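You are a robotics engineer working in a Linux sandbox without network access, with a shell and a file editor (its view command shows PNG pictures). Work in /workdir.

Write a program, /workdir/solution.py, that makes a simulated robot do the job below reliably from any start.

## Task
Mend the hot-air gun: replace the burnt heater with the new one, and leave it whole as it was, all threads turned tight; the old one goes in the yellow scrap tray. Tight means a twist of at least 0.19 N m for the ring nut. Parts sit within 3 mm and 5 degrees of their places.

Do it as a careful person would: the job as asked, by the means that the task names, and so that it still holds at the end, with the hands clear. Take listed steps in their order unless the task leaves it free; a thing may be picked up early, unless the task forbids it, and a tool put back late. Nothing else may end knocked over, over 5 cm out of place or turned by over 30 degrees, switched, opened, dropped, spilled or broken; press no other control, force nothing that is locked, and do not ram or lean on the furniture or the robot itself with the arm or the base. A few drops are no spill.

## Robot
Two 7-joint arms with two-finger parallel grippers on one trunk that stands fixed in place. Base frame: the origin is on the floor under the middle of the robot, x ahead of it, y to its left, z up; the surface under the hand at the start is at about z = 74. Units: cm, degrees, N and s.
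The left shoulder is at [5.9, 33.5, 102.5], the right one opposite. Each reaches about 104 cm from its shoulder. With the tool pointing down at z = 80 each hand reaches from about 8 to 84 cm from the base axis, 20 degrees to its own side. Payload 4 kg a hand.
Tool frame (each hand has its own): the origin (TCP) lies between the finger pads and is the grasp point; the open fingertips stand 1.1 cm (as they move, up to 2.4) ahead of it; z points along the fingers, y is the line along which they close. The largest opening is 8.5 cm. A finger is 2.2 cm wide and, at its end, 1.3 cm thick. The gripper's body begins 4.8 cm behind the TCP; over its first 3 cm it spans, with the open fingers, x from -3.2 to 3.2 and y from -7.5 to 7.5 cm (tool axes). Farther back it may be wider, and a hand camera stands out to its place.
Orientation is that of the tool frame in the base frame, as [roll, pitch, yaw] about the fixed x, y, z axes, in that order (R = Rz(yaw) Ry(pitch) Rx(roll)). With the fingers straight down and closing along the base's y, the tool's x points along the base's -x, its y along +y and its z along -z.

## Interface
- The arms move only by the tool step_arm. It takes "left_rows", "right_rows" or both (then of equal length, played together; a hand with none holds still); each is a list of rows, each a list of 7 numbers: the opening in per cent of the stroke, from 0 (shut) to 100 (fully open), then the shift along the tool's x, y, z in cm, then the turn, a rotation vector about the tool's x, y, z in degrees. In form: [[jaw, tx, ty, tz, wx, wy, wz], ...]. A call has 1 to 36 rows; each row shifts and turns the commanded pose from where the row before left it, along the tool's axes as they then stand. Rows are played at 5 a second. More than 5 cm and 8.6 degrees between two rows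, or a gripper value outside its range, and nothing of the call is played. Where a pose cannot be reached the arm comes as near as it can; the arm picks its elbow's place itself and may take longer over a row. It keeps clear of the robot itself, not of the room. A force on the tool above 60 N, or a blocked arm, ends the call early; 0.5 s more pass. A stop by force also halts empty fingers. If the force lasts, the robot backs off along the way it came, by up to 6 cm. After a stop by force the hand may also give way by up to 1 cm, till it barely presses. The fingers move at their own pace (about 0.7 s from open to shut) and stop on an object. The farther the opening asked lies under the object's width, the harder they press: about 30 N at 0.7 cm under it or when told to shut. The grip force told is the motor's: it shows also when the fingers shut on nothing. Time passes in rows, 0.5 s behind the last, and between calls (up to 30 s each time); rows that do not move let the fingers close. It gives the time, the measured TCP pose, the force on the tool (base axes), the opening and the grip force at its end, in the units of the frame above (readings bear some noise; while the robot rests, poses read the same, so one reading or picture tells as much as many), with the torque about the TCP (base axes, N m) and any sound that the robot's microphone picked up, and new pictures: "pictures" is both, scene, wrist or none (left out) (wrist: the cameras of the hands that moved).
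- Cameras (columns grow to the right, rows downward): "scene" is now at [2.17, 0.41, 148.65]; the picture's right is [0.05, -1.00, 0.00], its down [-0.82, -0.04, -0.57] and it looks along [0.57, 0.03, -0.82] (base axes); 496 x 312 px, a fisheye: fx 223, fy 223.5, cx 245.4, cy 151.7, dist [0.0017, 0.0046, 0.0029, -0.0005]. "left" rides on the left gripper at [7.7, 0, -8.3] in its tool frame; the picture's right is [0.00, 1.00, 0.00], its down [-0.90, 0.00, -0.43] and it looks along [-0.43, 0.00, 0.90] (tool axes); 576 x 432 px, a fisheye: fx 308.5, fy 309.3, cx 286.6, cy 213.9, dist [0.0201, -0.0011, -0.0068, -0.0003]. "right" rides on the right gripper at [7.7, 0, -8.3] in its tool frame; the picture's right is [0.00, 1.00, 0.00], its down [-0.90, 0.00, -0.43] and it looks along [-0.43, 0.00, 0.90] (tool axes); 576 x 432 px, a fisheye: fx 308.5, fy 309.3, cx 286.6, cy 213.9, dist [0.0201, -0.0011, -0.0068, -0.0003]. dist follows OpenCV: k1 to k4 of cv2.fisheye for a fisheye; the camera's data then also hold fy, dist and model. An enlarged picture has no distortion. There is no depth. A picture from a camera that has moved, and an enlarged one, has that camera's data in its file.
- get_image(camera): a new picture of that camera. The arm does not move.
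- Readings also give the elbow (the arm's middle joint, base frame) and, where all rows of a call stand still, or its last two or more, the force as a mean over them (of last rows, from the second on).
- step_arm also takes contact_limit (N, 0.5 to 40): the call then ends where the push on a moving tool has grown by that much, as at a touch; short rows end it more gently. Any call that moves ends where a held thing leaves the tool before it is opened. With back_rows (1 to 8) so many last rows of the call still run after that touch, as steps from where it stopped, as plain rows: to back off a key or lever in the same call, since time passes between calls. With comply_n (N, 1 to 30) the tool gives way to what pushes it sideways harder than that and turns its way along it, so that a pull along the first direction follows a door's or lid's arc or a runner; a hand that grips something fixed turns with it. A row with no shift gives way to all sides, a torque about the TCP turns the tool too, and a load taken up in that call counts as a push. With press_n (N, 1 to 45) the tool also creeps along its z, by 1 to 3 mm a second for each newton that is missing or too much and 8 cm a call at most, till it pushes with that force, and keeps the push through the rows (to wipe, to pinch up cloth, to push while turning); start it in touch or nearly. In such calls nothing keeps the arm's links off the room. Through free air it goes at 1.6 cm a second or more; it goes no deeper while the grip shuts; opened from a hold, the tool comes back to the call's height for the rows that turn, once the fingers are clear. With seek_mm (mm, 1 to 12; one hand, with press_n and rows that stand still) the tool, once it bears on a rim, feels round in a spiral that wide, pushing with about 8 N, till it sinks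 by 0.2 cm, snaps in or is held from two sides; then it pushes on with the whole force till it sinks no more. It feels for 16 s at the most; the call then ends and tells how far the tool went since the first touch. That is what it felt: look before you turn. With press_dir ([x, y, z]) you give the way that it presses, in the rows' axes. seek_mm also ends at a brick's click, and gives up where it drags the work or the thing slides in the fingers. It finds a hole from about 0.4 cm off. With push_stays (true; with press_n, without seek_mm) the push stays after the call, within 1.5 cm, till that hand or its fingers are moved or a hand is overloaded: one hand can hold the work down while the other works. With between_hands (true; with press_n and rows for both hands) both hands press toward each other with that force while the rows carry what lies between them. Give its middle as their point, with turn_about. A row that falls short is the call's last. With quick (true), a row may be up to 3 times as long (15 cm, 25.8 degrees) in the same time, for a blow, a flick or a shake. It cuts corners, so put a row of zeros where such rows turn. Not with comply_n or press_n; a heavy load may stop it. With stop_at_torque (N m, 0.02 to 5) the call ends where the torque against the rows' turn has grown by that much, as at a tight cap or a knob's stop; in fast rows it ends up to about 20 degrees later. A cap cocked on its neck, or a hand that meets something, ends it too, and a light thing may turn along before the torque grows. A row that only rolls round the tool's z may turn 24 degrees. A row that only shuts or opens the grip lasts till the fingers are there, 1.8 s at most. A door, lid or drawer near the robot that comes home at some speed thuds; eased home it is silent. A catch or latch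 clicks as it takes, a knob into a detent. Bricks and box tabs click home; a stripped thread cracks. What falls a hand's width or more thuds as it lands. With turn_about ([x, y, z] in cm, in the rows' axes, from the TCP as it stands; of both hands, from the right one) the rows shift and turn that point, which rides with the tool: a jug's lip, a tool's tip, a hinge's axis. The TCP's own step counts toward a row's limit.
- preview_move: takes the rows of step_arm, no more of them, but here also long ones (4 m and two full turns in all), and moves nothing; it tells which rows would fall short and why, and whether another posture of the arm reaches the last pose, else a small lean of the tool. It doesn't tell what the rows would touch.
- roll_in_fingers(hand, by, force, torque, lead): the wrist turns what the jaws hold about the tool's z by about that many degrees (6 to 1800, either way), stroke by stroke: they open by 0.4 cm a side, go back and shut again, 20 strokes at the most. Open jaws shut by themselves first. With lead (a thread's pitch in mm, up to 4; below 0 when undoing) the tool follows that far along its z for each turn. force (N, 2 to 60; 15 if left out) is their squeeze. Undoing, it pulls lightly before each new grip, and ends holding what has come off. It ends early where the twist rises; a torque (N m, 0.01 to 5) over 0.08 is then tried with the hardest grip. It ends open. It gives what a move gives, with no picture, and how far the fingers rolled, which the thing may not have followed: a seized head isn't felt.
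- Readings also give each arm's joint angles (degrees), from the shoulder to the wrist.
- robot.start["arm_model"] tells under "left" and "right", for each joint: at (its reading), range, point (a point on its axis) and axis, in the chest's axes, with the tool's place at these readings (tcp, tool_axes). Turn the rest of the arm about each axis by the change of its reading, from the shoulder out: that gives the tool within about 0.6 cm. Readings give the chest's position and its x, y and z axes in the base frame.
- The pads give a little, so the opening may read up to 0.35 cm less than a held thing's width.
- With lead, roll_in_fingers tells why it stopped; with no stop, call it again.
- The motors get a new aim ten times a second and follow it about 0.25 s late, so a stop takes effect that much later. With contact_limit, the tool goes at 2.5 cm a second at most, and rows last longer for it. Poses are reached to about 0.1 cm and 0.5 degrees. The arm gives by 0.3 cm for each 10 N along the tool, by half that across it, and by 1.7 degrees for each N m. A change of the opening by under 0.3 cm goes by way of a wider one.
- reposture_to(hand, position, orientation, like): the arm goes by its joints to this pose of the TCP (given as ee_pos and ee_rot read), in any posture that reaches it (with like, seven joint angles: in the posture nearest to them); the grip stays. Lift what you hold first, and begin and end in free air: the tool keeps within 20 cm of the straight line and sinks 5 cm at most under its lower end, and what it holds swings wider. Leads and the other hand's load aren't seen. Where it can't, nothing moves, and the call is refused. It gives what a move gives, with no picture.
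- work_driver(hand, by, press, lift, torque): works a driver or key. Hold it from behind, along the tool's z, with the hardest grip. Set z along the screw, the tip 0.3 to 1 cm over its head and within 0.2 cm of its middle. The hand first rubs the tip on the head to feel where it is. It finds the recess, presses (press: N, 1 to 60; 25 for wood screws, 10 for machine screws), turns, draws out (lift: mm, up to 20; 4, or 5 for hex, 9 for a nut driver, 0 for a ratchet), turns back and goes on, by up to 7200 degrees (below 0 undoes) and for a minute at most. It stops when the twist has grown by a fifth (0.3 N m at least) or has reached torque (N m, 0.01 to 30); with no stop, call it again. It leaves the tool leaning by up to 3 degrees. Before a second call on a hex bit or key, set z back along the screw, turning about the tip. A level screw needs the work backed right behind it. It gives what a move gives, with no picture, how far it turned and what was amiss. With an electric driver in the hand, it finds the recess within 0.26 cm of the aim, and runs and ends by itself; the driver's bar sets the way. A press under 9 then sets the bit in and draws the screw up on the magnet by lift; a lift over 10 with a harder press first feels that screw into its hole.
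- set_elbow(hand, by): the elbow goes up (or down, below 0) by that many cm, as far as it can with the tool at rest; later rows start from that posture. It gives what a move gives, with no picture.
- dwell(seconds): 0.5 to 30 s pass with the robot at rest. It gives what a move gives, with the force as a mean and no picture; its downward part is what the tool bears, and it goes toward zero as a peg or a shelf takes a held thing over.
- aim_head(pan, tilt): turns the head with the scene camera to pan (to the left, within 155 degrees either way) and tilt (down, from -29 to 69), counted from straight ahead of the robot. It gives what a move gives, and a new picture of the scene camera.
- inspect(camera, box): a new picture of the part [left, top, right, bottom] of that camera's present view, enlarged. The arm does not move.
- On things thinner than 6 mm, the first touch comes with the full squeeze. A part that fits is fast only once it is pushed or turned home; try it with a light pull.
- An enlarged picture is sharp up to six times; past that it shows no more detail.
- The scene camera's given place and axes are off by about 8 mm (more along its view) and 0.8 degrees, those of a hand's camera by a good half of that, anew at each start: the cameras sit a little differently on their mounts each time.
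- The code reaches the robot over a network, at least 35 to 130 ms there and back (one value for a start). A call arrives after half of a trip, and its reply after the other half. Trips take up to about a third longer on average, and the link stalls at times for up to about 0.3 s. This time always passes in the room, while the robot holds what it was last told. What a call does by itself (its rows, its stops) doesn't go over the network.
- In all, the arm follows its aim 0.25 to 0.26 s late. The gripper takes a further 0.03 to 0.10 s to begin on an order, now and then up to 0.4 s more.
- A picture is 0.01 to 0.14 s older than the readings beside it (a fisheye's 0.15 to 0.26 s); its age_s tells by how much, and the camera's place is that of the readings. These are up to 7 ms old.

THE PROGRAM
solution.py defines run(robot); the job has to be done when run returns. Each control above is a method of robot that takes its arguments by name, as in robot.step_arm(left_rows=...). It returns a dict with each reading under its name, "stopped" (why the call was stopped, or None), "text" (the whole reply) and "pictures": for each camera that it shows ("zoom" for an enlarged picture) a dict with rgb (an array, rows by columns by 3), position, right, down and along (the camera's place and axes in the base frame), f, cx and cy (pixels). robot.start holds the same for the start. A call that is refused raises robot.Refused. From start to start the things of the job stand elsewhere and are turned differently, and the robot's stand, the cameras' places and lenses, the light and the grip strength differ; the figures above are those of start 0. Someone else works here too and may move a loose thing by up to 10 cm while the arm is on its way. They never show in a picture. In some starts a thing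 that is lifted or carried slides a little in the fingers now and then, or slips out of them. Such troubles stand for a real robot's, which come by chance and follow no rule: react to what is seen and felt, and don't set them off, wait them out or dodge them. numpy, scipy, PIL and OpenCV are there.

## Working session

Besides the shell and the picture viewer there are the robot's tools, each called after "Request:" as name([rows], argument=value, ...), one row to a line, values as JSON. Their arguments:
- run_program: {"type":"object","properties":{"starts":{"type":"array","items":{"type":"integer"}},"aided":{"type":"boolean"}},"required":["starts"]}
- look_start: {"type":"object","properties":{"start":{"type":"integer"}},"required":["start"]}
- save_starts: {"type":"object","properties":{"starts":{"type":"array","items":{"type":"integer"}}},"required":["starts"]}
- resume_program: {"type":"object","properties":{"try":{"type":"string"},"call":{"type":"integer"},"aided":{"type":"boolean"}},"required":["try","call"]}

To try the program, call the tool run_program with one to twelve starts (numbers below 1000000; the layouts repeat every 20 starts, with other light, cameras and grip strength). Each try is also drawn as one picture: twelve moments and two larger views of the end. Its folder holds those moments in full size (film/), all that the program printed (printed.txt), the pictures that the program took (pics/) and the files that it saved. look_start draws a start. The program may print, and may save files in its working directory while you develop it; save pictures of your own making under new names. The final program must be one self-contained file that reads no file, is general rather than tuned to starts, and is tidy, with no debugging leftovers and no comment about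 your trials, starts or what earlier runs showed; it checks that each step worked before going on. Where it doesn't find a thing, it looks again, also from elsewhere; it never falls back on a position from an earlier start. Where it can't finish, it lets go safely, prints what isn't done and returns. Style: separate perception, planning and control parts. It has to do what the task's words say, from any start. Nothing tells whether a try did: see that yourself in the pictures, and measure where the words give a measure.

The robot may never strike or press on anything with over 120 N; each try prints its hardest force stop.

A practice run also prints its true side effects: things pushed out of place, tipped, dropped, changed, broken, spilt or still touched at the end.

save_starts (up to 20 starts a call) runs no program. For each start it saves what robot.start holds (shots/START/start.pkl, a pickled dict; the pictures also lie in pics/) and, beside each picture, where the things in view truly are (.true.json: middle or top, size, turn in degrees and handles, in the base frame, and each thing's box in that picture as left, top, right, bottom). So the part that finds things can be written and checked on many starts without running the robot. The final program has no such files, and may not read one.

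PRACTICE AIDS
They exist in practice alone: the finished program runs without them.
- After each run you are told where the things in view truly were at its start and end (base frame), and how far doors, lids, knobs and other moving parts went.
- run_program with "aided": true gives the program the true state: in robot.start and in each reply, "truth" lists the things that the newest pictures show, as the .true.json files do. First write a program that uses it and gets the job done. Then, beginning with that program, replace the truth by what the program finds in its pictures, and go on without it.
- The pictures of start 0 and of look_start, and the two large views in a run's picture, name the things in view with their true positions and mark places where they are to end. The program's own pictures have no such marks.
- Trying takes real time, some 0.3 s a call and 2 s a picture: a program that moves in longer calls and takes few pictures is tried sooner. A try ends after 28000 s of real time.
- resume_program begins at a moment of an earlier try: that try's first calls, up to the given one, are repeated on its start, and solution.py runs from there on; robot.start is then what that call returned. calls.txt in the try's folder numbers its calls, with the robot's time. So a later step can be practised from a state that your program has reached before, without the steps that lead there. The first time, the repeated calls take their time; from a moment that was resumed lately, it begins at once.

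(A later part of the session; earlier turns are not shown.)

```bash
cd /workdir; cat src/35_scene.py src/50_control.py
```

```text
# ======================================================================================
# Perception: the things on the bench
# ======================================================================================
GOOD_FIT = 0.55     # the share of an outline that has to lie on edges
SURE_FIT = 0.62     # the same where nothing tells beforehand that the thing is there


def sight_lattice(view, point, reach, depth, step):
    """Offsets within reach across the line of sight to the point, and within depth along it."""
    ray = unit(point - view.eye.p)
    across = unit(np.cross(ray, view.eye.R[:, 1]))
    return lattice((reach, reach, depth), (step, step, 0.6)) @ np.array([across, np.cross(ray, across), ray])


def sight_upright(view, shape, foot, reach, depth=0.5, step=0.1):
    """Fits an upright shape whose foot is near that place."""
    sighting = Sighting(view, shape, Pose(foot))
    sighting.search(sight_lattice(view, foot + shape.middle * UP, reach, depth, step), step)
    return sighting.refine([1, 1, 1, 0.7, 0.7, 30], pivot=shape.middle)


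def sight_perched(view, shape, foot, rise):
    """Fits a shape that stands, upright or aslant, with its foot between that place and so much over it."""
    across = unit(np.cross(foot - view.eye.p, UP))
    offsets = lattice((0.7, 0, rise / 2 + 0.5), (0.14, 1, 0.14)) @ np.array([across, np.cross(UP, across), UP])
    leans = [lean for lean in lattice((35, 35, 0), (7, 7, 1)) if np.linalg.norm(lean) < 38]
    sighting = Sighting(view, shape, Pose(foot + rise / 2 * UP))
    sighting.search(offsets, 0.14, leans)
    return sighting.refine([0.7, 0.7, 1, 6, 6, 30], grain=0.03)


def lying(shape, middle, heading):
    """The pose of a shape that lies level with its middle there and its top toward that heading."""
    R = turn([0, 0, heading]) @ turn([0, 90, 0])
    return Pose(middle - shape.middle * R[:, 2], R)


def end_for_end(shape, pose):
    return pose.turned(180 * pose.R[:, 0], pose.along(shape.middle))


def sight_lying(view, shape, pose, reach, depth, hand=None):
    """Fits a shape that lies about there, level or propped on something."""
    middle, side = pose.along(shape.middle), unit(np.cross(UP, pose.R[:, 2]))
    turns = [swing * UP + tilt * side for swing in (-6, 0, 6) for tilt in range(-24, 25, 8)]
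    sighting = Sighting(view, shape, pose, hand=hand)
    sighting.search(sight_lattice(view, middle, reach, depth, 0.14), 0.14, turns, shape.middle)
    return sighting.refine([1, 1, 1, 8, 8, 1], sighting.pose.R, shape.middle, grain=0.04)


def find_lying(view, shape, spot):
    """Fits a shape that lies somewhere round that spot, whichever way it points."""
    rough = Sighting(view, shape, lying(shape, spot, 0))
    rough.search(lattice((3.6, 3.6, 0), (0.2, 0.2, 1)), 0.2, [heading * UP for heading in range(0, 360, 8)], shape.middle)
    ends = [rough.pose, end_for_end(shape, rough.pose)]
    return max((sight_lying(view, shape, pose, 1.2, 1.2) for pose in ends), key=lambda sighting: sighting.quality)


def is_pale(sighting):
    """Whether the thing is lighter than what lies round it, as the new heater is and the burnt one isn't."""
    axis = np.linspace(sighting.pose.along(0.5), sighting.pose.along(sighting.shape.height - 0.5), 30)
    return np.median(sample(sighting.image, sighting.view.project(axis)).mean(1)) > np.median(sighting.image.mean(2))


def shows_holes(view, shape, pose):
    """Whether the end that is taken for the top has the six holes in it."""
    height, pitch, _ = shape.holes
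    angles = np.arange(0, 360, 5)
    circles = lattice((0.15, 0.15, 0), (0.05, 0.05, 1))[:, None] + [pitch * towards(a) + height * UP for a in angles]
    light = sample(np.log(view.rgb.mean(2, dtype=np.float32) + 12), view.project(pose.outward(circles)))
    return holes_strength(light, angles) > 0.07


def holes_strength(light, angles):
    return np.abs(light @ np.exp(6j * np.radians(angles))).max() / len(angles)


class GroundMap:
    """A view redrawn as seen from straight above, true for one height."""
    cell = 0.25

    def __init__(self, view, centre, reach=34.0):
        ticks = np.arange(-reach, reach, self.cell)
        self.corner = np.asarray(centre[:2]) - reach
        self.points = centre + np.stack([*np.meshgrid(ticks, ticks), np.zeros((len(ticks),) * 2)], -1)
        pixels = view.project(self.points)
        self.seen = view.shows(pixels)
        self.colour = sample(np.log(cv2.GaussianBlur(view.rgb.astype(np.float32), (0, 0), 1) + 12), pixels)
        self.distance = np.linalg.norm(self.points - centre, axis=2)

    def against_middle(self):
        """How much lighter each cell is than the ground round the middle, and how far its tint differs."""
        difference = self.colour - np.median(self.colour[self.seen & (self.distance > 6) & (self.distance < 13)], 0)
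        light = difference.mean(2)
        return light, np.linalg.norm(difference - light[..., None], axis=2)

    def cleaned(self, mask, close, clear):
        """The mask with gaps up to close cm filled and specks up to clear cm taken out."""
        mask = (mask & self.seen).astype(np.uint8)
        for operation, size in ((cv2.MORPH_CLOSE, close), (cv2.MORPH_OPEN, clear)):
            kernel = cv2.getStructuringElement(cv2.MORPH_ELLIPSE, (2 * int(size / self.cell / 2) + 1,) * 2)
            mask = cv2.morphologyEx(mask, operation, kernel)
        return mask

    def patches(self, mask, least):
        """The corner points of the hull of each patch of at least that many cm2, the largest first."""
        contours = cv2.findContours(mask, cv2.RETR_EXTERNAL, cv2.CHAIN_APPROX_SIMPLE)[0]
        contours = sorted((c for c in contours if cv2.contourArea(c) * self.cell ** 2 > least), key=cv2.contourArea)
        return [(cv2.convexHull(c)[:, 0] * self.cell + self.corner).astype(np.float32) for c in contours[::-1]]


def find_changes(view, earlier, centre, count=12):
    """Spots, level with centre, at which the bench looks other than in the earlier view; the plainest first."""
    now, then = (GroundMap(v, centre, reach=42) for v in (view, earlier))
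    seen, near = now.seen & then.seen, np.ones((3, 3))
    colour = now.colour - np.median((now.colour - then.colour)[seen], 0)
    change = np.maximum(np.maximum(colour - cv2.dilate(then.colour, near), cv2.erode(then.colour, near) - colour), 0)
    change = cv2.GaussianBlur(np.minimum(np.linalg.norm(change, axis=2), 0.8) * seen, (0, 0), 1 / now.cell)
    spots = []
    while len(spots) < count and change.max() > 0.08:
        spots.append(now.points[np.unravel_index(change.argmax(), change.shape)])
        change[np.linalg.norm(now.points - spots[-1], axis=2) < 4] = 0
    return spots


def find_mat(views, centre):
    """The corners of the mat round the gun's foot, or None."""
    groups = []
    for view in views:
        ground = GroundMap(view, centre)
        light, tint = ground.against_middle()
        pieces = ground.patches(ground.cleaned((tint < 0.1) & (np.abs(light) < 0.3), 0.5, 1.5), 60)
        groups.append([piece for piece in pieces if cv2.pointPolygonTest(piece, tuple(map(float, centre[:2])), True) > -8])
    boxes = [cv2.minAreaRect(np.concatenate(pieces)) for pieces in groups + [sum(groups, [])] if pieces]
    misfits = [np.abs(np.sort(box[1]) - MAT_SIZE).max() for box in boxes]
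    return cv2.boxPoints(boxes[np.argmin(misfits)]) if boxes and min(misfits) < 4 else None


def find_leaflet(view, centre):
    """The foot line of the white leaflet behind the gun, as a pose whose x axis points away from it; or None."""
    ground = GroundMap(view, centre)
    light, tint = ground.against_middle()
    white = (tint < 0.25) & (light > 0.3) & (ground.points[..., 0] > centre[0] + 8)
    pieces = ground.patches(ground.cleaned(ground.cleaned(white, 0.5, 0.6), 3.0, 2.0), 25)
    if not pieces:
        return None
    corners = cv2.approxPolyDP(cv2.convexHull(np.concatenate(pieces)), 1.0, True)[:, 0] @ np.eye(2, 3) + centre[2] * UP
    sides = np.roll(corners, -1, 0) - corners
    outward = unit(np.cross(sides, UP))
    outward *= np.sign(((corners - corners.mean(0)) * outward).sum(1))[:, None]
    facing = (outward[:, 0] < -0.75) & (((centre - corners) * outward).sum(1) > 10)
    best = np.argmax(np.linalg.norm(sides, axis=1) * facing)
    return Pose(corners[best], turn([0, 0, bearing(outward[best])])) if facing[best] else None


def is_bare(view, spot):
    """Whether the table shows round that spot with nothing on it."""
    ground = GroundMap(view, spot, reach=3.5)
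    darkest, lightest = np.percentile(ground.colour, [3, 97], axis=(0, 1))
    return bool(ground.seen.all() and (lightest - darkest).max() < 0.35)


def yellowness(rgb):
    """How yellow each pixel is, from 0 (wood, mat, metal) to 1 (the tray)."""
    red, green, blue = np.moveaxis(np.log(cv2.GaussianBlur(rgb.astype(np.float32), (0, 0), 0.7) + 12), -1, 0)
    return np.clip((green - blue - np.maximum(red - green, 0.15) - 0.3) / 0.35, 0, 1)


def find_tray(view, centre):
    """The tray's sighting, or None. centre lies on the mat."""
    yellow = yellowness(view.rgb)
    ground = GroundMap(view, centre + (TRAY.height - 0.5) * UP)
    mask = ground.cleaned(sample(yellow, view.project(ground.points)) > 0.5, 1.5, 1.0)
    best = None
    for patch in ground.patches(mask, 10)[:3]:
        guess = Pose([*cv2.minAreaRect(patch)[0], centre[2]])
        sighting = Sighting(view, TRAY, guess, image=np.dstack([yellow, yellow]))
        sighting.search(lattice((4.5, 4.5, 0), (0.3, 0.3, 1)), 0.45, turns=[UP * a for a in range(0, 180, 5)])
        sighting.refine([1, 1, 0.1, 0.5, 0.5, 30], grain=0.1)
        if best is None or sighting.quality > best.quality:
            best = sighting
    return best if best and best.quality > 0.45 else None


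def tray_is_filled(view, tray):
    """Whether something of a heater's size lies on the tray's yellow floor."""
    floor = lattice((*(TRAY.half - 1.0), 0), (0.25, 0.25, 1)) + (TRAY.floor + 0.8) * UP
    pixels = view.project(tray.outward(floor))
    covered = view.shows(pixels) & (sample(yellowness(view.rgb), pixels) < 0.3)
    return covered.sum() * 0.25 ** 2 > 4


def grip_height(held):
    """How far over its foot the fingers hold a part, given its pose in tool axes."""
    return held.inverse().p[2]


def sight_held(view, tool, part, held):
    """Fits a part between the fingers. It can slide along the pads and turn about the line in which they close."""
    best = None
    for slide, reach, swing in ((0, 0.4, 0), (0, 2.0, 36), (3.5, 2.0, 18)):
        pivot = grip_height(held) + slide
        if slide and pivot > part.shape.height - 1:
            break
        sighting = Sighting(view, part.shape, tool @ held @ Pose(-slide * UP), hand=(tool, part.width))
        offsets = lattice((reach, 0.1, reach), (0.1, 0.1, 0.1)) @ tool.R.T
        sighting.search(offsets, 0.1, turns=[a * tool.R[:, 1] for a in range(-swing, swing + 1, 6)], pivot=pivot)
        sighting.refine([1, 0.1, 1, 0.5, 6, 0.5], axes=tool.R, pivot=pivot)
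        if best is None or sighting.quality > best.quality:
            best = sighting
        if best.quality > 0.7:
            break
    return best


def hood_is_down(view, neck):
    """Whether the golden hood shows just over the neck's grey top, and not the dark heater."""
    facing = bearing(view.eye.p - neck)
    wall = [neck + towards(facing + a) + h * UP for a in (-20, 0, 20) for h in (0.4, 0.7, 1.0)]
    top = [neck + 1.35 * towards(facing + a) for a in range(-60, 61, 15)]
    colours = sample(np.log(view.rgb.astype(np.float32) + 12), view.project(np.array([wall, top])))
    warmth = np.median(colours[..., 1] - colours[..., 2], axis=1)
    return warmth[0] - warmth[1] > 0.4


def find_ribs(view, expected):
    """The point, level with the expected one, at which the handle's blue ribs show in an enlarged picture; or None."""
    scale = view.scale(expected)
    colour = np.log(cv2.GaussianBlur(view.rgb.astype(np.float32), (0, 0), 0.17 * scale) + 12)
    blueness = colour[..., 2] - colour[..., 0]
    blue = blueness > np.percentile(blueness, 92) + 0.4
    _, _, stats, middles = cv2.connectedComponentsWithStats(blue.astype(np.uint8))
    areas = stats[:, cv2.CC_STAT_AREA] / scale ** 2
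    points = view.cast(middles[(areas > 2) & (areas < 10)], expected[2])
    return min(points, key=lambda point: np.linalg.norm(point - expected), default=None)


# ======================================================================================
# Control: one hand and the cameras
# ======================================================================================
class Hand:
    """One arm with its gripper. Rows are steps from the commanded pose, so that pose is followed here."""

    def __init__(self, robot, side):
        self.robot, self.side = robot, side
        self.read(robot.start)
        self.aim, self.trust, self.gap = self.pose, 1, min(self.opening, FULL_GAP)

    def read(self, reply):
        self.reply = reply
        angles = reply[f"{self.side}_ee_rot"]
        self.pose = Pose(reply[f"{self.side}_ee_pos"], Rotation.from_euler("xyz", angles, degrees=True).as_matrix())
        self.force, self.torque = np.array(reply[f"{self.side}_force"]), np.array(reply[f"{self.side}_torque"])
        self.opening, self.elbow = reply[f"{self.side}_opening"], np.array(reply[f"{self.side}_elbow"])

    def rows(self, poses, gaps):
        return [[float(v) for v in (np.clip(100 * gap / FULL_GAP, 0, 100), *a.inward(b.p), *turn_between(a.R, b.R))]
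                for a, b, gap in zip([self.aim] + poses, poses, gaps)]

    def play(self, poses, gaps=None, **options):
        """Goes through the poses, a row each. True if it came to the last one."""
        gaps = gaps or [self.gap] * len(poses)
        for first in range(0, len(poses), 36):
            batch = poses[first:first + 36]
            rows = self.rows(batch, gaps[first:])
            self.read(self.robot.step_arm(**{f"{self.side}_rows": rows}, pictures="none", **options))
            self.gap = gaps[first + len(batch) - 1]
            miss = self.pose.p - batch[-1].p
            twist = turn_between(batch[-1].R, self.pose.R)
            if self.reply["stopped"] or np.linalg.norm(miss) > 0.7 or np.linalg.norm(twist) > 3:
                self.aim, self.trust = self.pose, 1
                return False
            if np.abs(np.array(rows)[:, 1:]).max() > 1e-6:
                self.trust = min(self.trust + 1, 8)
                self.aim = Pose(batch[-1].p + miss / self.trust, batch[-1].R @ turn(twist / self.trust))
        return True

    def move(self, *corners, step=3.0, gap=None, **options):
        """Goes in straight lines by way of the corners, and rests a moment at each."""
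        poses = [self.aim]
        for corner in corners:
            if np.linalg.norm(turn_between(poses[-1].R, corner.R)) < 0.3:
                corner = Pose(corner.p, poses[-1].R)
            poses += glide(poses[-1], corner, step)
            poses.append(poses[-1])
        return self.play(poses[1:], [self.gap if gap is None else gap] * (len(poses) - 1), **options)

    def can_follow(self, *corners):
        """Asks the robot whether the whole way is in reach."""
        poses = [self.aim]
        for corner in corners:
            poses += glide(poses[-1], corner, step=12, swing=20)
        rows = self.rows(poses[1:], [self.gap] * len(poses))
        return "short" not in self.robot.preview_move(**{f"{self.side}_rows": rows})["text"]

    def take_posture(self, pose, joints):
        """Goes by its joints to the pose, in the posture nearest to those angles."""
        angles = Rotation.from_matrix(pose.R).as_euler("xyz", degrees=True)
        with contextlib.suppress(self.robot.Refused):
            self.read(self.robot.reposture_to(hand=self.side, position=pose.p.tolist(), orientation=angles.tolist(), like=joints))
        self.aim, self.trust = self.pose, 1

    def set_gap(self, gap):
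        self.play([self.aim], [gap])

    def raise_elbow(self, least):
        if self.elbow[2] < least:
            try:
                self.read(self.robot.set_elbow(hand=self.side, by=float(least + 8 - self.elbow[2])))
            except self.robot.Refused:
                return
            self.aim, self.trust = self.pose, 1


class Cameras:
    """Takes pictures with the head's camera and with that of the working hand."""

    def __init__(self, robot, hand):
        self.robot, self.hand = robot, hand
        self.lens = robot.start["pictures"][hand.side]
        self.head = robot.start["pictures"]["scene"]
        self.rig = hand.pose.inverse() @ View(self.lens).given
        self.mount, self.head_mount = np.zeros(6), np.zeros(6)

    def tool_at(self, view):
        """Where the tool was when the hand's camera took this picture."""
        return view.given @ self.rig.inverse()

    def from_tool(self, tool):
        """The view, without a picture, of the hand's camera at that pose of the tool."""
        eye = tool @ self.rig
        return View({**self.lens, "position": eye.p, **dict(zip(("right", "down", "along"), eye.R.T))}, self.mount)

    def wide(self):
        side = self.hand.side
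        return View(self.robot.get_image(camera=side)["pictures"][side], self.mount)

    def aim_head(self, pan, tilt):
        self.head = self.robot.aim_head(pan=pan, tilt=tilt)["pictures"]["scene"]

    def enlarged(self, camera, whole, points, margin):
        """A square part of the whole view that holds the points with margin cm round them; None if they don't show."""
        points = np.array(points)
        pixels = whole.project(points)
        if not whole.shows(pixels.mean(0), 10):
            return None
        pads = np.array([[margin * whole.scale(point)] for point in points])
        low, high = (pixels - pads).min(0), (pixels + pads).max(0)
        size = np.array(whole.rgb.shape[1::-1])
        half = np.clip((high - low).max() / 2, size[0] / 12, size[1] / 2 - 1)
        middle = np.clip((low + high) / 2, half, size - half)
        box = [int(v) for v in (*(middle - half), *(middle + half))]
        return self.robot.inspect(camera=camera, box=box)["pictures"]["zoom"]

    def close(self, points, margin):
        picture = self.enlarged(self.hand.side, self.from_tool(self.hand.pose), points, margin)
        return picture and View(picture, self.mount)

    def close_from_head(self, points, margin):
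        picture = self.enlarged("scene", View(self.head, self.head_mount), points, margin)
        return picture and View(picture, self.head_mount)

    def upright(self, shape, foot, reach=1.0, **options):
        """Looks for an upright shape near that place. Gives its sighting if it is there."""
        view = self.close([foot + shape.height * UP, foot + shape.hull[0, 0] * UP], shape.radius + reach + 0.3)
        sighting = view and sight_upright(view, shape, foot, reach, **options)
        return sighting if sighting and sighting.quality > GOOD_FIT else None

    def with_head(self, sighting):
        """The sighting's pose, made exact along the hand camera's line of sight by the head's view from the side."""
        pose, shape = sighting.pose, sighting.shape
        view = self.close_from_head([pose.along(shape.middle)], 7)
        if view is None:
            return pose
        second = Sighting(view, shape, pose, hand=(self.hand.pose, self.hand.opening))
        second.search(lattice((0.5, 0.5, 0), (0.07, 0.07, 1)) @ view.eye.R.T, 0.07)
        prior, spread, axes, pivot = sighting.bounds
        second.refine(np.r_[0.3, 0.3, 0.3, spread[3:]], axes, pivot)
        return fuse(sighting, second) if second.quality > 0.45 else pose
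```

```bash
cd /workdir; cat src/40_planning.py
```

```text
# ======================================================================================
# Planning
# ======================================================================================
SIDE_DIP = 20           # how far the hand points down when it holds an upright part
STAND_OFF = 7.0         # the hand looks at a part from this far back before it takes it
SHALLOW = 0.8           # the burnt heater is held this far out to the fingertips, to be laid down flat
LAYING_PLAY = 0.9       # how far the fingers open in the tray
PICKING_PLAY = 1.6      # how far they open round a part that lies
PICKING_HOVER = 6.0     # the hand looks at a lying part from this far over its grasp


class Part:
    """A loose part of the gun.

    grip: height of the grasp over its foot; seat: height of its foot over the neck when it is home;
    engage: how far it slides down over or into its mate; skirt: how far it reaches under its foot when carried;
    bulk: (height, radius) of balls that cover it; standing: what shows of it in its place, if not all;
    lying: what shows of it when it lies; holds: the heights at which it can be gripped then, the best first.
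    """

    def __init__(self, name, shape, width, grip, seat, engage, bulk, lying, holds, skirt=0.0, standing=None):
        self.name, self.shape, self.standing, self.lying = name, shape, standing or shape, lying
        self.width, self.grip, self.holds = width, grip, holds
        self.seat, self.engage, self.skirt, self.bulk = seat, engage, skirt, np.array(bulk, float)

    def balls(self, pose):
        return np.c_[pose.p + self.bulk[:, :1] * pose.R[:, 2], self.bulk[:, 1]]


def rod(radius, length):
    return [(h, radius) for h in np.linspace(radius, length - 0.6 * radius, int(length / radius) + 1)]


BARREL_SET = Part("barrel", BARREL, width=2.7, grip=4.6, seat=0.0, engage=6.2, skirt=NUT_HANG,
                  bulk=[(1.0, 2.2)] + rod(1.4, 9) + [(9.8, 0.6)], lying=LYING_BARREL, holds=(6.1, 6.8))
MICA_HOOD = Part("mica hood", HOOD, width=2.2, grip=4.4, seat=0.0, engage=6.0,
                 bulk=rod(1.1, 6.2), lying=LYING_HOOD, holds=(4.4, 5.1, 3.1, 1.2))
OLD_ELEMENT, NEW_ELEMENT = (Part(name, HEATER, width=1.7, grip=6.0, seat=-SOCKET_DEPTH, engage=SOCKET_DEPTH, standing=SEATED_HEATER,
                                 bulk=rod(0.85, 7.8), lying=LYING_HEATER, holds=(5.8, 4.5, 6.7, 3.0, 1.2))
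                            for name in ("burnt heater", "new heater"))
BOX_CORNERS = np.array(list(itertools.product((-1, 1), repeat=3)))


def ring(centre, radius, size):
    count = int(2 * np.pi * radius / size) + 1
    return np.array([[*(centre + radius * towards(a)), size] for a in np.linspace(0, 360, count, endpoint=False)])


class Bench:
    """What is known of the bench: the fixed things, and where each loose part is."""

    def __init__(self, neck):
        self.neck = np.array(neck, float)       # middle of the neck's top
        self.level = self.neck[2] - NECK_HEIGHT  # height of the mat
        self.mat = self.leaflet = self.tray = self.rack = None
        self.spots = []                         # where a part could stand, on the mat or on bare table
        self.places = {}                        # part: its pose, unless it is in the hand

    @property
    def centre(self):
        return self.neck * FLAT + self.level * UP

    def note(self, part, foot):
        """Notes where the part stands. If it sits in the gun, that also tells where the gun is now."""
        self.places[part] = Pose(foot)
        if self.in_gun(part):
            self.move_gun(foot)
            self.places[part] = Pose(foot)

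    def in_gun(self, part):
        return part in self.places and self.places[part].p[2] > self.level + NECK_HEIGHT / 2

    def is_home(self, part):
        return self.in_gun(part) and abs(self.places[part].p[2] - self.neck[2] - part.seat) < 0.3

    def is_taken(self, foot, but):
        """Whether another part is known to stand on that spot beside the gun."""
        return any(np.linalg.norm(pose.p - foot) < 2.5 for part, pose in self.places.items()
                   if part is not but and not self.in_gun(part))

    def in_tray(self, *points):
        return bool((np.abs(self.tray.inward(points)[:, :2]) < TRAY.half).all())

    def move_gun(self, point):
        """Puts the gun's axis through the point. If that is far off, the board has been pushed with all that is on it."""
        shift = (point - self.neck) * FLAT
        pushed = np.linalg.norm(shift) > 0.6
        for part, pose in self.places.items():
            if self.in_gun(part) or (pushed and self.on_mat(pose.p) > 0):
                self.places[part] = pose.shifted(shift)
        self.neck = self.neck + shift
        if pushed:
            self.spots = ([spot + shift for spot in self.spots if self.on_mat(spot) > 0]
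                          + [spot for spot in self.spots if max(self.on_mat(spot), self.on_mat(spot - shift)) < 0])
            self.mat, self.tray, self.rack = np.float32(self.mat + shift[:2]), self.tray.shifted(shift), self.rack + shift

    def balls(self, but=()):
        """Balls (x, y, z, radius) that cover everything that stands on the bench."""
        c = self.centre
        balls = [ring(c, 4.6, 0.8), ring(c + 3.4 * UP, 3.3, 1.0), ring(c + 5.6 * UP, 2.2, 1.1)]
        balls.append([[*(c + h * UP), 2.0] for h in np.arange(7, NECK_HEIGHT - 1, 1.3)])
        if self.rack is not None:
            balls += [ring(self.rack * FLAT + self.level * UP, 2.3, 0.7), [[*(self.rack + 0.4 * UP), 1.7]]]
        if self.tray is not None:
            x, y = TRAY.half - 0.2
            corners = [(x, y), (-x, y), (-x, -y), (x, -y), (x, y)]
            edge = np.concatenate([np.linspace(a, b, 20) for a, b in zip(corners, corners[1:])])
            for height in (TRAY.height - 0.2, 1.0):
                balls.append(np.c_[self.tray.outward(np.c_[edge, np.full(len(edge), height)]), np.full(len(edge), 0.2)])
        balls += [part.balls(pose) for part, pose in self.places.items() if part not in but]
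        return np.concatenate(balls)

    def room(self, tool, gap, balls, load=None, floor=True):
        """The least distance from the hand, and from the load (its balls in tool axes), to anything."""
        middles, halves = hand_boxes(gap)
        local = tool.inward(balls[:, :3])
        beyond = np.abs(local[:, None] - middles) - halves
        outside = np.linalg.norm(np.maximum(beyond, 0), axis=2) + np.minimum(beyond.max(2), 0)
        room = (outside - balls[:, 3:]).min()
        corners = tool.outward(middles[:, None] + halves[:, None] * BOX_CORNERS)
        room = min(room, corners[0 if floor else 2:, :, 2].min() - self.level)
        if self.leaflet is not None:
            x, _, z = self.leaflet.inward(corners.reshape(-1, 3)).T
            room = min(room, (x + 0.25 * z).min())
        if load is not None:
            room = min(room, (np.linalg.norm(local[:, None] - load[:, :3], axis=2) - balls[:, 3:] - load[:, 3]).min())
            if floor:
                room = min(room, (tool.outward(load[:, :3])[:, 2] - load[:, 3]).min() - self.level)
        return float(room)

    def on_mat(self, point):
        """How far inside the mat's edge the point lies."""
        return cv2.pointPolygonTest(self.mat, (float(point[0]), float(point[1])), True)


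class Reach:
    """Judges how comfortably the arm reaches a pose."""

    def __init__(self, start, side):
        model = start["arm_model"][side]
        joints = np.array(model["point"], float)
        self.shoulder = np.array(start["chest position"]) + joints[1] @ np.array(start["chest axes"])
        self.upper, self.fore, self.hand = np.linalg.norm(np.diff([*joints[1::2], model["tcp"]], axis=0), axis=1)

    def ease(self, tool):
        """Degrees left to the nearest joint's end, with the best elbow that stays high; under 0 is out of reach."""
        span = tool.along(-self.hand) - self.shoulder
        length = np.linalg.norm(span)
        cosine = (length ** 2 - self.upper ** 2 - self.fore ** 2) / (2 * self.upper * self.fore)
        if abs(cosine) >= 1:
            return -30 * abs(cosine)
        bend = np.degrees(np.arccos(cosine))
        way = span / length
        left = unit(np.cross(UP, way))
        out = (self.upper ** 2 - self.fore ** 2 + length ** 2) / (2 * length)
        swivel = np.radians([0, 20, 40, 60])[:, None]
        elbow = out * way + np.sqrt(self.upper ** 2 - out ** 2) * (np.cos(swivel) * np.cross(way, left) + np.sin(swivel) * left)
        forearm = unit(span - elbow) @ tool.R
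        pitch = np.degrees(np.arccos(np.clip(forearm[:, 2], -1, 1)))
        twist = -np.degrees(np.arctan2(forearm[:, 1], -forearm[:, 0]))
        twist = np.abs(twist) if attitude_angles(tool.R)[1] > 60 else twist
        return float(min((bend - 12) * 0.7, 142 - bend, np.minimum(115 - pitch, twist - 8).max()))


def side_grasp(part, foot, azimuth, dip=SIDE_DIP):
    """The tool's pose that holds an upright part standing there."""
    return Pose(foot + part.grip * UP, attitude(azimuth, dip))


def placing(held, foot, azimuth):
    """The tool's pose that stands the held part (its pose in tool axes) upright on that spot."""
    R = attitude(azimuth, SIDE_DIP)
    axis = R @ held.R[:, 2]
    lean = np.degrees(np.arccos(np.clip(axis[2], -1, 1)))
    if lean > 0.8:
        R = turn(unit(np.cross(axis, UP)) * lean) @ R
    return Pose(foot - R @ held.p, R)


def backed(tool, distance=STAND_OFF):
    return Pose(tool.along(-distance), tool.R)


def working_gap(part):
    return part.width + 2.6


def fingertips(gap):
    """The corners of the two finger pads, in tool axes."""
    middles, halves = hand_boxes(gap)
    return (middles[:2, None] + halves[:2, None] * BOX_CORNERS).reshape(-1, 3)


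def can_stand(held):
    """Whether a part that is held like this can be stood on its foot with the hand clear of the mat."""
    return 10 < np.degrees(np.arctan2(-held.R[2, 2], held.R[0, 2])) < 50 and grip_height(held) > 3.5


def plan_swing(bench, reach):
    """The azimuths between which the hand swings to turn the nut."""
    nut = bench.neck + 0.6 * UP
    balls = bench.balls(but=list(bench.places))
    balls = balls[balls[:, 2] < bench.level + 9]
    usable = [az for az in range(40, 136, 2)
              if reach.ease(Pose(nut, attitude(az, SIDE_DIP))) > 6
              and bench.room(Pose(nut, attitude(az, SIDE_DIP)), 5.6, balls) > 1.5]
    if len(usable) < 8:
        raise Failure("the hand has no room to turn the nut")
    high = min(usable[-1], max(usable[0], 60) + 50)
    return max(usable[0], high - 50), high


def plan_usual_azimuth(bench, reach):
    """The azimuth that suits both the gun and the new heater's rack, so that parts are carried without a turn."""
    def merit(azimuth):
        grasps = [side_grasp(NEW_ELEMENT, foot, azimuth) for foot in (bench.rack, bench.neck)]
        return min(22, *(reach.ease(pose) for grasp in grasps for pose in (grasp, backed(grasp)))) - 0.1 * abs(azimuth - 88)

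    return max(range(70, 111, 3), key=merit)


def grasp_merit(bench, reach, part, foot, azimuth, balls):
    """The least room, and the least ease, of the hand while it comes down, takes or leaves an upright part."""
    grasp = side_grasp(part, foot, azimuth)
    poses = [grasp, backed(grasp), backed(grasp, STAND_OFF / 2), grasp.shifted(6 * UP), backed(grasp).shifted(6 * UP)]
    ease = min(reach.ease(pose) for pose in poses)
    return (min(bench.room(pose, working_gap(part), balls) for pose in poses) if ease > 0 else -9), ease


def plan_azimuth(bench, reach, part, foot, wanted, blocked=()):
    """From where the hand gets at an upright part: the wanted azimuth if it will do, else the nearest that does."""
    balls = bench.balls(but=[part])
    choices = sorted(wanted + np.arange(-90, 91, 10), key=lambda azimuth: abs(azimuth - wanted))
    choices = [azimuth for azimuth in choices if all(abs(azimuth - other) > 15 for other in blocked)]
    for least in (1.0, 0.3):
        for azimuth in choices:
            room, ease = grasp_merit(bench, reach, part, foot, azimuth, balls)
            if room > least and ease > 5 * least:
                return azimuth
    raise Failure(f"the hand can't get at the {part.name}")


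def plan_spots(bench, views):
    """Spots on the mat, and those beside it on the working hand's side at which a view shows bare table."""
    spots = []
    for spot in bench.centre + lattice((13.5, 28.5, 0), (1.5, 1.5, 1)):
        inside, table = bench.on_mat(spot), spot - MAT_THICKNESS * UP
        if inside > 0:
            spots.append(spot)
        elif spot[1] > bench.mat[:, 1].max() + 1 and any(is_bare(view, table) for view in views):
            spots.append(table)
    return spots


def plan_parking(bench, reach, part, usual, avoid=()):
    """A free spot for the part, and the hand's azimuth there.

    It leaves the hand room at the new heater and in the tray. avoid: spots that didn't do.
    """
    grasp = side_grasp(NEW_ELEMENT, bench.rack, usual)
    burnt = backed(side_grasp(OLD_ELEMENT, np.zeros(3), usual), SHALLOW).inverse()
    later = [(pose, working_gap(NEW_ELEMENT)) for pose in (grasp, backed(grasp))]
    later += [(pose, OLD_ELEMENT.width + LAYING_PLAY) for pose in plan_laying(bench, reach, OLD_ELEMENT, burnt, 1)]
    balls = bench.balls(but=[part])
    low = balls[balls[:, 2] - balls[:, 3] < bench.level + 12]
    options = []
    for spot in bench.spots:
        free = (np.linalg.norm((low[:, :3] - spot) * FLAT, axis=1) - low[:, 3]).min() - part.bulk[:, 1].max()
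        level = abs(bench.on_mat(spot)) - part.bulk[:, 1].max()
        if free < 1.2 or level < 0.4 or any(np.linalg.norm(spot - other) < 4 for other in avoid):
            continue
        spare = min(bench.room(tool, gap, part.balls(Pose(spot))) for tool, gap in later)
        merit = min(free, 3) + min(level, 2) + 2 * min(spare, 2.5) - 8 * (spare < 1.1)
        merit -= 0.08 * np.linalg.norm(spot - bench.centre)
        options += [(merit - 0.03 * abs(swing), spot, usual + swing) for swing in (0, -15, 15, -30, 30)]
    best = None
    for merit, foot, azimuth in sorted(options, key=lambda option: -option[0]):
        if best and merit + 6 < best[0]:
            break
        room, ease = grasp_merit(bench, reach, part, foot, azimuth, balls)
        merit += 2 * min(room, 2) + 0.1 * min(ease, 20)
        if room > 0.8 and ease > 6 and (best is None or merit > best[0]):
            best = merit, foot, azimuth
    if best is None:
        raise Failure(f"there is no room for the {part.name}")
    return best[1:]


def plan_laying(bench, reach, part, held, count=6):
    """Poses of the tool that lay the held part down in the tray, the best first."""
    balls = bench.balls(but=[part])
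    rim = np.abs(bench.tray.inward(balls[:, :3]) - [0, 0, 1.5]).dot(np.diag(1 / np.r_[TRAY.half, 1.0])).max(1) < 1
    load = part.balls(held)
    gap = part.width + LAYING_PLAY
    tips = fingertips(part.width)
    length_way = bearing(bench.tray.R[:, 0])
    options = []
    for end, skew, dip, bank in itertools.product((0, 180), range(-30, 31, 10), range(70, 121, 10), range(-30, 31, 10)):
        azimuth = (length_way + end + skew + 30) % 360 - 30
        R = attitude(azimuth, dip, bank)
        body = load[:, :3] @ R.T
        lowest = min((body[:, 2] - load[:, 3]).min(), (tips @ R.T)[:, 2].min())
        fall = body[:, 2].mean() - part.width / 2 - lowest
        tool = Pose(bench.tray.along(TRAY.floor - lowest) - body.mean(0) * FLAT, R)
        ease = min(reach.ease(tool), reach.ease(tool.shifted(12 * UP)))
        if ease > 3 and fall < 2.1 and -15 < azimuth < 290:
            cost = 1.2 * fall + 0.02 * abs(skew) + 0.02 * abs(bank) + 0.002 * abs(azimuth - 90) - 0.1 * min(ease, 20)
            options.append((cost, tool))
    shifts = lattice((1.2, 0.8, 0), (1.2, 0.8, 1)) @ bench.tray.R.T
    plans = []
    for cost, middle in sorted(options, key=lambda option: option[0]):
        if len(plans) >= count and cost - 5 > plans[count - 1][0]:
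            break
        for tool in (middle.shifted(shift) for shift in shifts):
            inside = bench.room(tool, gap, balls[rim], load, floor=False)
            if inside < 0.25:
                continue
            around = min(bench.room(tool.shifted(lift * UP), gap, balls[~rim], load, floor=False) for lift in (0, 4, 8))
            if around > 0.4:
                plans.append((cost - 3 * min(inside, 0.7) - 1.5 * min(around, 2), tool))
        plans.sort(key=lambda plan: plan[0])
    return [tool for _, tool in plans[:count]]


def plan_picking(bench, reach, part, pose, to_stand):
    """Poses of the tool that grip a lying part from above, the best first; to_stand: so that it can be stood up."""
    if to_stand:
        ways = [(height, 180, pose.lean + dip) for dip in (SIDE_DIP, SIDE_DIP + 8, SIDE_DIP - 6) for height in part.holds if height > 4]
    else:
        ways = [(height, end, dip) for dip in (90, 70, 50, 35) for height in part.holds for end in (180, 0)]
    balls, options = bench.balls(but=[part]), []
    for (rank, (height, end, dip)), bank in itertools.product(enumerate(ways), (0, -10, 10)):
        R = turn(bank * pose.R[:, 2]) @ attitude(bearing(pose.R[:, 2]) + end, dip)
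        overhang = -(fingertips(part.width) @ R.T)[:, 2].min() - part.width / 2 + 0.1
        tool = backed(Pose(pose.along(height), R), overhang / -R[2, 2])
        path = [tool.shifted(lift * UP) for lift in (0, 3, PICKING_HOVER, 12)]
        ease = min(reach.ease(step) for step in path)
        if ease > 3 and -20 < attitude_angles(R)[0] < 295:
            room = min(bench.room(step, part.width + PICKING_PLAY, balls, floor=False) for step in path)
            if room > (0.3 if to_stand else -1.2):
                comfort = 0.02 * min(ease, 15) - 0.3 * rank / len(ways) - 0.025 * abs(bank)
                options.append((min(room, 1.0) + comfort, tool))
    return [tool for _, tool in sorted(options, key=lambda option: -option[0])]


def plan_relaying(bench, reach, part, held, dip):
    """The tool's pose that lays the held part in the open, where it can be gripped to be stood up, whichever end is its top."""
    shape, balls = part.lying, bench.balls(but=[part])

    def openness(spot):
        free = (np.linalg.norm((balls[:, :3] - spot) * FLAT, axis=1) - balls[:, 3]).min()
        return min(free, 9) + 2 * min(abs(bench.on_mat(spot)), 4) - 0.2 * np.linalg.norm(spot - bench.centre)

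    for spot in sorted(bench.spots, key=openness, reverse=True)[:400:4]:
        for azimuth in (90, 60, 120, 30, 150, 0, 180):
            R = attitude(azimuth, dip)
            tool = Pose(spot + part.width / 2 * UP - R @ held.along(shape.middle), R)
            pose = lying(shape, spot + part.width / 2 * UP, bearing(R @ held.R[:, 2]))
            ends = [pose, end_for_end(shape, pose)] if part.shape.holes else [pose]
            room = bench.room(tool.shifted(UP), part.width + PICKING_PLAY, balls, part.balls(held), floor=False)
            if room > 1 and reach.ease(tool) > 5 and all(plan_picking(bench, reach, part, end, True) for end in ends):
                return tool
    raise Failure(f"there is no room to lay the {part.name} down")


def glide(start, goal, step=3.0, swing=8.0):
    """Poses, a row apart, from start (left out) to goal. The hand turns far about the vertical only pointing down."""
    first, last = attitude_angles(start.R), attitude_angles(goal.R)
    knots = [first, last]
    if abs(first[0] - last[0]) > 45 and min(first[1], last[1]) < 60 < max(first[1], last[1]):
        knots.insert(1, np.array([first[0] if first[1] < last[1] else last[0], 85, 0]))
    sums = np.r_[0, np.cumsum(np.abs(np.diff(knots, axis=0)).sum(1) + 1e-6)]
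    count = max(1, int(np.ceil(np.linalg.norm(goal.p - start.p) / step)))
    while True:
        poses = [Pose(start.p + t * (goal.p - start.p),
                      attitude(*(np.interp(t * sums[-1], sums, column) for column in np.transpose(knots))))
                 for t in np.linspace(0, 1, count + 1)]
        widest = max(np.linalg.norm(turn_between(a.R, b.R)) for a, b in zip(poses, poses[1:]))
        if widest <= swing:
            return poses[1:]
        count = max(count + 1, int(count * widest / swing))


def plan_wiggles(tool):
    """Ways to twist and to rock the held barrel about its axis, each a list of poses; the gentler ones first."""
    pivot = tool.p - 3 * UP
    for twist, rock in ((2, 2.0), (3, 3.0)):
        steps = [*range(1, twist), *range(twist, -twist, -1), *range(-twist, 1)]
        yield [tool.turned(7.5 * step * UP, pivot) for step in steps]
        yield [tool.turned(rock * towards(azimuth), pivot) for azimuth in range(0, 720, 45)] + [tool]


def plan_route(bench, reach, start, goal, gap, load=None, but=()):
    """Corners of the lowest way to the goal (up, across, down) that keeps hand and load clear of things."""
    balls = bench.balls(but=but)
    best = None
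    for height in np.arange(min(start.p[2], goal.p[2]), bench.level + 42, 2.0):
        first, second = (pose.shifted(max(height - pose.p[2], 0) * UP) for pose in (start, goal))
        across = glide(first, second, step=1.5)
        ends = min(bench.room(pose, gap, balls, load) for pose in (start, goal))
        room = min(bench.room(pose, gap, balls, load) for pose in across)
        corners = [pose for pose, end in ((first, start), (second, goal)) if pose.p[2] > end.p[2] + 0.1] + [goal]
        if room > np.clip(ends - 0.2, 1.0, 2.0):
            return corners
        if best is None or room > best[0]:
            best = room, corners
    if best[0] < 0:
        raise Failure("the hand finds no clear way")
    return best[1]
```

```bash
cd /workdir; sed -n 1,330p src/60_job.py
```

```text
# ======================================================================================
# Control: the job
# ======================================================================================
NUT_WIDTH, NUT_GRIP, NUT_GAP = 4.3, 3.5, 5.7
TIGHT_TORQUE = 0.42     # N m; safely over the 0.19 that is asked, far under what the fingers can pass on
DRAGGING_TORQUE = 0.7   # N m; a nut that binds this hard may drag the board along, so the gun is looked for anew
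SLIDE_MARGIN = 1.5      # a part is carried this much higher than it needs, in case it slides down in the fingers
ELBOW_UP = [0, 35, -30, 70, 15, 80, 130]    # joint angles of a posture from which all the work is in reach
SURVEY = [((-5, 4, 19), 15, 95), ((-3, 8, 19), 90, 85), ((-1, 7, 19), 160, 75),
          ((-3, 12, 17), 95, 75), ((-2, 14, 11.5), 88, 45), ((0, 10, 6.5), 85, 20)]


class Job:
    def __init__(self, robot):
        self.robot = robot
        self.hand, self.idle = Hand(robot, "left"), Hand(robot, "right")
        self.cameras, self.reach = Cameras(robot, self.hand), Reach(robot.start, "left")
        self.bench = None
        self.usual = self.swing = None  # the azimuth that the hand works from, and its range at the nut
        self.nut_home = None            # height of the tight nut over the neck
        self.ribs = None                # where the handle's ribs show, counted from the neck
        self.part = self.held = None    # what the hand holds, and its pose in tool axes
        self.unturned = None            # the azimuth at which the held part is turned as it was at first
        self.turns = {}                 # part: by how much it stands turned
        self.lookouts = []              # poses of the tool high over the bench, each with a picture from the outset

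    # ---------------------------------------------------------------- looking round
    def find_gun(self):
        """The barrel's sighting in the head's camera."""
        level = 75.0
        for pan, tilt in ((0, 55), (-25, 52), (25, 52), (0, 40), (0, 67)):
            self.cameras.aim_head(pan, tilt)
            whole = View(self.cameras.head)
            middle = whole.cast(whole.centre, level + NECK_HEIGHT)
            view = self.cameras.close_from_head([middle], 29)
            for foot in sweep(view, BARREL, middle, 30, count=3):
                close = self.cameras.close_from_head([foot + BARREL.middle * UP], 8)
                sighting = close and sight_upright(close, BARREL, foot, 0.8, depth=2.4)
                if sighting and sighting.quality > GOOD_FIT:
                    return sighting
        raise Failure("the gun is nowhere to be seen")

    def survey(self):
        """Looks at the bench from all round, which also tells how the cameras really sit."""
        hand, cameras = self.hand, self.cameras
        self.idle.move(Pose([32, -28, 123], FINGERS_DOWN))
        from_head = self.find_gun()
        neck = from_head.pose.p
        hand.take_posture(Pose(neck + (-5, 4, 24), attitude(15, 95)), ELBOW_UP)
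        sightings = []
        for index, (offset, azimuth, dip) in enumerate(SURVEY):
            hand.move(Pose(neck + offset, attitude(azimuth, dip)))
            if index == 3:
                continue
            if index < 3:
                self.lookouts.append((hand.aim, cameras.wide().picture))
            sighting = cameras.upright(BARREL, neck, 1.8 if sightings else 3.2, depth=2.4, step=0.12)
            if sighting:
                sightings.append(sighting)
                neck = np.mean([s.pose.p for s in sightings], 0)
        if len(sightings) < 3:
            raise Failure("the hand's camera doesn't see the gun clearly")
        cameras.mount, neck = calibrate(sightings, neck, 10)
        cameras.head_mount, _ = calibrate([from_head], neck, 0.001)
        bench = self.bench = Bench(neck)
        bench.places = {part: Pose(neck + part.seat * UP) for part in (BARREL_SET, MICA_HOOD, OLD_ELEMENT)}
        self.nut_home, self.ribs = self.nut_height(), self.see_ribs() - neck
        self.map_bench([View(picture, cameras.mount) for _, picture in self.lookouts[::2]])
        self.usual = plan_usual_azimuth(bench, self.reach)
        self.swing = plan_swing(bench, self.reach)

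    def map_bench(self, views):
        """Finds the leaflet, the mat, the tray and the new heater in these two wide views, or else in further ones."""
        bench = self.bench
        bench.leaflet = find_leaflet(views[1], bench.centre) or find_leaflet(views[0], bench.centre)
        bench.mat = find_mat(views, bench.centre)
        if bench.mat is None:
            bench.mat = find_mat(list(self.overviews()), bench.centre)
        if bench.mat is None:
            raise Failure("the mat is nowhere to be seen")
        bench.spots = plan_spots(bench, views)
        self.find_tray(views)
        feet = [foot for view in views for foot in sweep(view, SEATED_HEATER, bench.centre + RACK_HEIGHT * UP, 30, count=1)]
        if len(feet) == 2 and np.linalg.norm(feet[0] - feet[1]) < 1:
            bench.places[NEW_ELEMENT] = Pose(np.mean(feet, 0))
        elif not any(self.find_standing(view, NEW_ELEMENT, bench.level + RACK_HEIGHT) for view in self.overviews()):
            raise Failure("the new heater is nowhere to be seen")
        bench.rack = bench.places[NEW_ELEMENT].p

    def overviews(self):
        """Wide pictures of the bench from high up, one viewpoint after the other."""
        for tool, _ in self.lookouts:
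            self.travel(tool, None if self.part else FULL_GAP)
            yield self.cameras.wide()

    def find_tray(self, views=()):
        def best_of(views):
            sightings = [find_tray(view, self.bench.centre) for view in views]
            return max((s for s in sightings if s), key=lambda s: s.quality, default=None)

        best = best_of(views)
        later = self.overviews()
        while not best or best.quality < 0.6:
            view = next(later, None)
            if view is None:
                raise Failure("the scrap tray is nowhere to be seen")
            best = best_of([view])
        self.bench.tray = Pose(best.pose.p, turn([0, 0, bearing(best.pose.R[:, 0])]))

    def find_standing(self, view, part, level):
        """Searches the overview for the part, standing with its foot about at that level. True if its place is known then."""
        for foot in sweep(view, part.standing, self.bench.neck * FLAT + level * UP, 30, count=3):
            sighting = self.cameras.upright(part.standing, foot, 0.8, depth=1.2)
            if sighting and sighting.quality > 0.7 and not self.bench.is_taken(sighting.pose.p, part):
                self.bench.note(part, sighting.pose.p)
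                return True
        return False

    def find_fallen(self, part):
        """Searches the bench for a part that has fallen. Gives its sighting if it lies; if it stands, notes its place."""
        bench, cameras = self.bench, self.cameras
        for view, (_, earlier) in zip(self.overviews(), self.lookouts):
            if self.find_standing(view, part, bench.level):
                return None
            best = None
            for spot in find_changes(view, View(earlier, cameras.mount), bench.centre + part.width / 2 * UP):
                close = cameras.close([spot], 8)
                sighting = close and find_lying(close, part.lying, spot)
                if not sighting or (part is NEW_ELEMENT and not is_pale(sighting)):
                    continue
                if sighting.quality > (best.quality if best else SURE_FIT):
                    best = sighting
                if sighting.quality > 0.78:
                    break
            if best:
                return best
        raise Failure(f"the {part.name} is nowhere to be seen")

    def settle(self, sighting):
        """The sighting's pose; over the gun, where parts have to meet, the head's camera has a say."""
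        near = np.linalg.norm((sighting.pose.p - self.bench.neck) * FLAT) < 4
        return self.cameras.with_head(sighting) if near else sighting.pose

    def locate(self, shape, foot, reach, **options):
        """The foot of the upright shape near that place, or None if it isn't there."""
        sighting = self.cameras.upright(shape, foot, reach, **options)
        return sighting and self.settle(sighting)

    def see_ribs(self):
        """Where the head's camera sees the handle's ribs."""
        expected = self.bench.neck - RIBS_DEPTH * UP
        for margin in (14, 20, 28):
            seen = find_ribs(self.cameras.close_from_head([expected], margin), expected)
            if seen is not None:
                return seen
        raise Failure("the gun's handle is nowhere to be seen")

    def watch_gun(self):
        """Follows the gun if it has been pushed since the hand's camera last saw it."""
        neck = self.see_ribs() - self.ribs
        if np.linalg.norm(neck - self.bench.neck) > 0.7:
            self.bench.move_gun(neck)

    def nut_height(self):
        """Height of the nut's lower edge over the neck's top."""
        neck = self.bench.neck
        view = self.cameras.close([neck + 1.5 * UP, neck - UP], 3.5)
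        sighting = Sighting(view, NUT, Pose(neck - 0.8 * UP))
        sighting.search(lattice((0.15, 0.15, 1.0), (0.05, 0.05, 0.05)), 0.05)
        sighting.refine([0.1, 0.1, 1, 0.3, 0.3, 1], prior=Pose(neck))
        return sighting.pose.p[2] - neck[2]

    def feel_hold(self):
        """Makes sure that the fingers still have the part between them."""
        if self.part and self.hand.reply["stopped"]:
            self.hand.set_gap(self.hand.gap)
        if self.part and abs(self.hand.opening - self.part.width) > 0.5:
            part, self.part = self.part, None
            raise Dropped(part, "has left the hand")

    def check_hold(self):
        """Looks how the part sits in the fingers now."""
        part, pose = self.part, self.hand.pose @ self.held
        view = self.cameras.close([pose.along(part.shape.height), pose.p], part.shape.radius + 1.2)
        tool = self.cameras.tool_at(view)
        sighting = sight_held(view, tool, part, self.held)
        if sighting.quality > 0.45:
            self.held = tool.inverse() @ self.settle(sighting)

    # ---------------------------------------------------------------- moving
    def move(self, *corners, **options):
        arrived = self.hand.move(*corners, **options)
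        self.feel_hold()
        return arrived

    def route(self, goal, gap=None):
        load = self.part and self.part.balls(self.held)
        gap = self.part.width if self.part else max(self.hand.gap, gap or 0)
        return plan_route(self.bench, self.reach, self.hand.aim, goal, gap, load)

    def travel(self, goal, gap=None):
        if not self.move(*self.route(goal, gap), gap=gap):
            raise Failure("the arm was stopped on its way")
        self.hand.raise_elbow(self.bench.level + 22)

    def lower(self, goal, force=3.0):
        """Goes down to the goal and a little farther, till it touches. Gives how far over the goal that was."""
        self.move(goal.shifted(-0.6 * UP), step=0.4, contact_limit=force)
        return self.hand.pose.p[2] - goal.p[2]

    def lift(self, height):
        self.move(self.hand.aim.shifted(height * UP), step=1.0)
        self.check_hold()

    def let_go(self, gap):
        part, self.part = self.part, None
        self.bench.places[part] = Pose((self.hand.pose @ self.held).p)
        self.hand.set_gap(gap)

    def let_stand(self):
        """Lets go of the upright part, draws the hand back and looks where the part stands."""
        part = self.part
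        self.let_go(working_gap(part))
        self.move(backed(self.hand.aim), step=1.5)
        seen = self.locate(part.standing, self.bench.places[part].p, 1.5, depth=1.2)
        if not seen:
            raise Dropped(part, "doesn't stand where it was put")
        self.bench.note(part, seen.p)

    # ---------------------------------------------------------------- handling parts
    def face(self, part, gap, wanted, blocked=()):
        """Brings the open hand before an upright part and looks exactly where that stands. Gives the hand's azimuth."""
        bench = self.bench
        for _ in range(5):
            foot = bench.places[part].p
            azimuth = plan_azimuth(bench, self.reach, part, foot, wanted, blocked)
            self.travel(backed(side_grasp(part, foot, azimuth)), gap)
            seen = self.locate(part.standing, foot, 1.5)
            if seen:
                bench.note(part, seen.p)
                if np.linalg.norm(seen.p - foot) < 0.8:
                    return azimuth
            elif not any(self.find_standing(view, part, foot[2]) for view in self.overviews()):
                raise Dropped(part, "no longer stands")
        raise Failure(f"the {part.name} isn't seen clearly")

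    def take(self, part, shallow=0.0):
        """Grips an upright part from the side."""
        hand, bench = self.hand, self.bench
        turned, blocked = self.turns.get(part, 0), []
        for _ in range(5):
            azimuth = self.face(part, working_gap(part), self.usual + turned, blocked)
            grasp = backed(side_grasp(part, bench.places[part].p, azimuth), shallow)
            if self.move(grasp, step=0.5, contact_limit=4):
                hand.set_gap(part.width - 0.8)
                if abs(hand.opening - part.width) < 0.4:
                    self.part, self.held = part, hand.pose.inverse() @ bench.places.pop(part)
                    self.held.p[1], self.unturned = 0, azimuth - turned
                    return
                hand.set_gap(working_gap(part))
            elif hand.reply["stopped"]:
                blocked.append(azimuth)
            self.move(backed(grasp))
        raise Failure(f"the {part.name} could not be gripped")

    def park(self):
        """Stands the held part on a free spot."""
        part, tried = self.part, []
        for _ in range(4):
            spot, azimuth = plan_parking(self.bench, self.reach, part, self.usual, tried)
            hover = (part.skirt + 1.8) * UP
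            self.travel(placing(self.held, spot + hover + SLIDE_MARGIN * UP, azimuth))
            self.check_hold()
            goal = placing(self.held, spot, azimuth)
            self.move(goal.shifted(hover))
            if abs(self.lower(goal)) < 0.45:
                self.turns[part] = azimuth - self.unturned
                self.let_stand()
                return
            tried.append(spot)
            self.lift(3)
        raise Failure(f"the {part.name} could not be set down")

    def fit(self):
        """Slides the held part down into or over what is on top of the gun, and lets go of it there."""
        part, hand, bench = self.part, self.hand, self.bench
        hover = (part.engage + part.skirt + 1.0) * UP
        azimuth = plan_azimuth(bench, self.reach, part, bench.neck + part.seat * UP, self.unturned)
        self.turns[part] = azimuth - self.unturned
        self.travel(placing(self.held, bench.neck + (part.seat + SLIDE_MARGIN) * UP + hover, azimuth))
        for attempt in range(10):
            self.check_hold()
            self.watch_gun()
            home = bench.neck + part.seat * UP
            trial = 0.0 if attempt < 2 else 0.12 + 0.1 * (attempt > 5)
            goal = placing(self.held, home + trial * towards(90 * attempt + 45 * (attempt > 5)), azimuth)
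            self.move(goal.shifted(hover), step=0.5)
            left = self.lower(goal)
            if 0.25 < left < part.engage - 0.7:
                left = self.lower(Pose(hand.aim.p * FLAT + goal.p[2] * UP, hand.aim.R), force=6.0)
            if -0.45 < left < 0.25:
                return self.let_stand()
            self.move(Pose(hand.aim.p * FLAT + (goal.p + hover)[2] * UP, hand.aim.R), step=1.0)
        raise Failure(f"the {part.name} doesn't go into its place")

    def discard(self):
        """Lays the held part down in the scrap tray."""
        part, hand, bench = self.part, self.hand, self.bench
        for _ in range(5):
            goals = plan_laying(bench, self.reach, part, self.held)
            goal = next((g for g in goals if hand.can_follow(*self.route(g.shifted(12 * UP)), g)), None)
            if goal is None:
                raise Failure("the hand can't get into the scrap tray")
            self.travel(goal.shifted(12 * UP))
            tray, held = bench.tray, self.held
            self.check_hold()
            self.find_tray([self.cameras.wide()])
            skew = (bearing(bench.tray.R[:, 0]) - bearing(tray.R[:, 0]) + 90) % 180 - 90
            slid = np.linalg.norm(self.held.along(part.shape.middle) - held.along(part.shape.middle))
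            if np.linalg.norm((bench.tray.p - tray.p) * FLAT) > 0.6 or abs(skew) > 5 or slid > 0.5:
                continue
            goal = goal.shifted((bench.tray.p - tray.p) * FLAT)
            self.move(goal.shifted(3.5 * UP), step=1.5, contact_limit=5)
            if self.lower(goal.shifted(-0.6 * UP), force=2.0) < 1.2:
                self.let_go(part.width + LAYING_PLAY)
                del bench.places[part]
                self.move(hand.aim.shifted(14 * UP), step=1.5)
                if not tray_is_filled(self.cameras.wide(), bench.tray):
```

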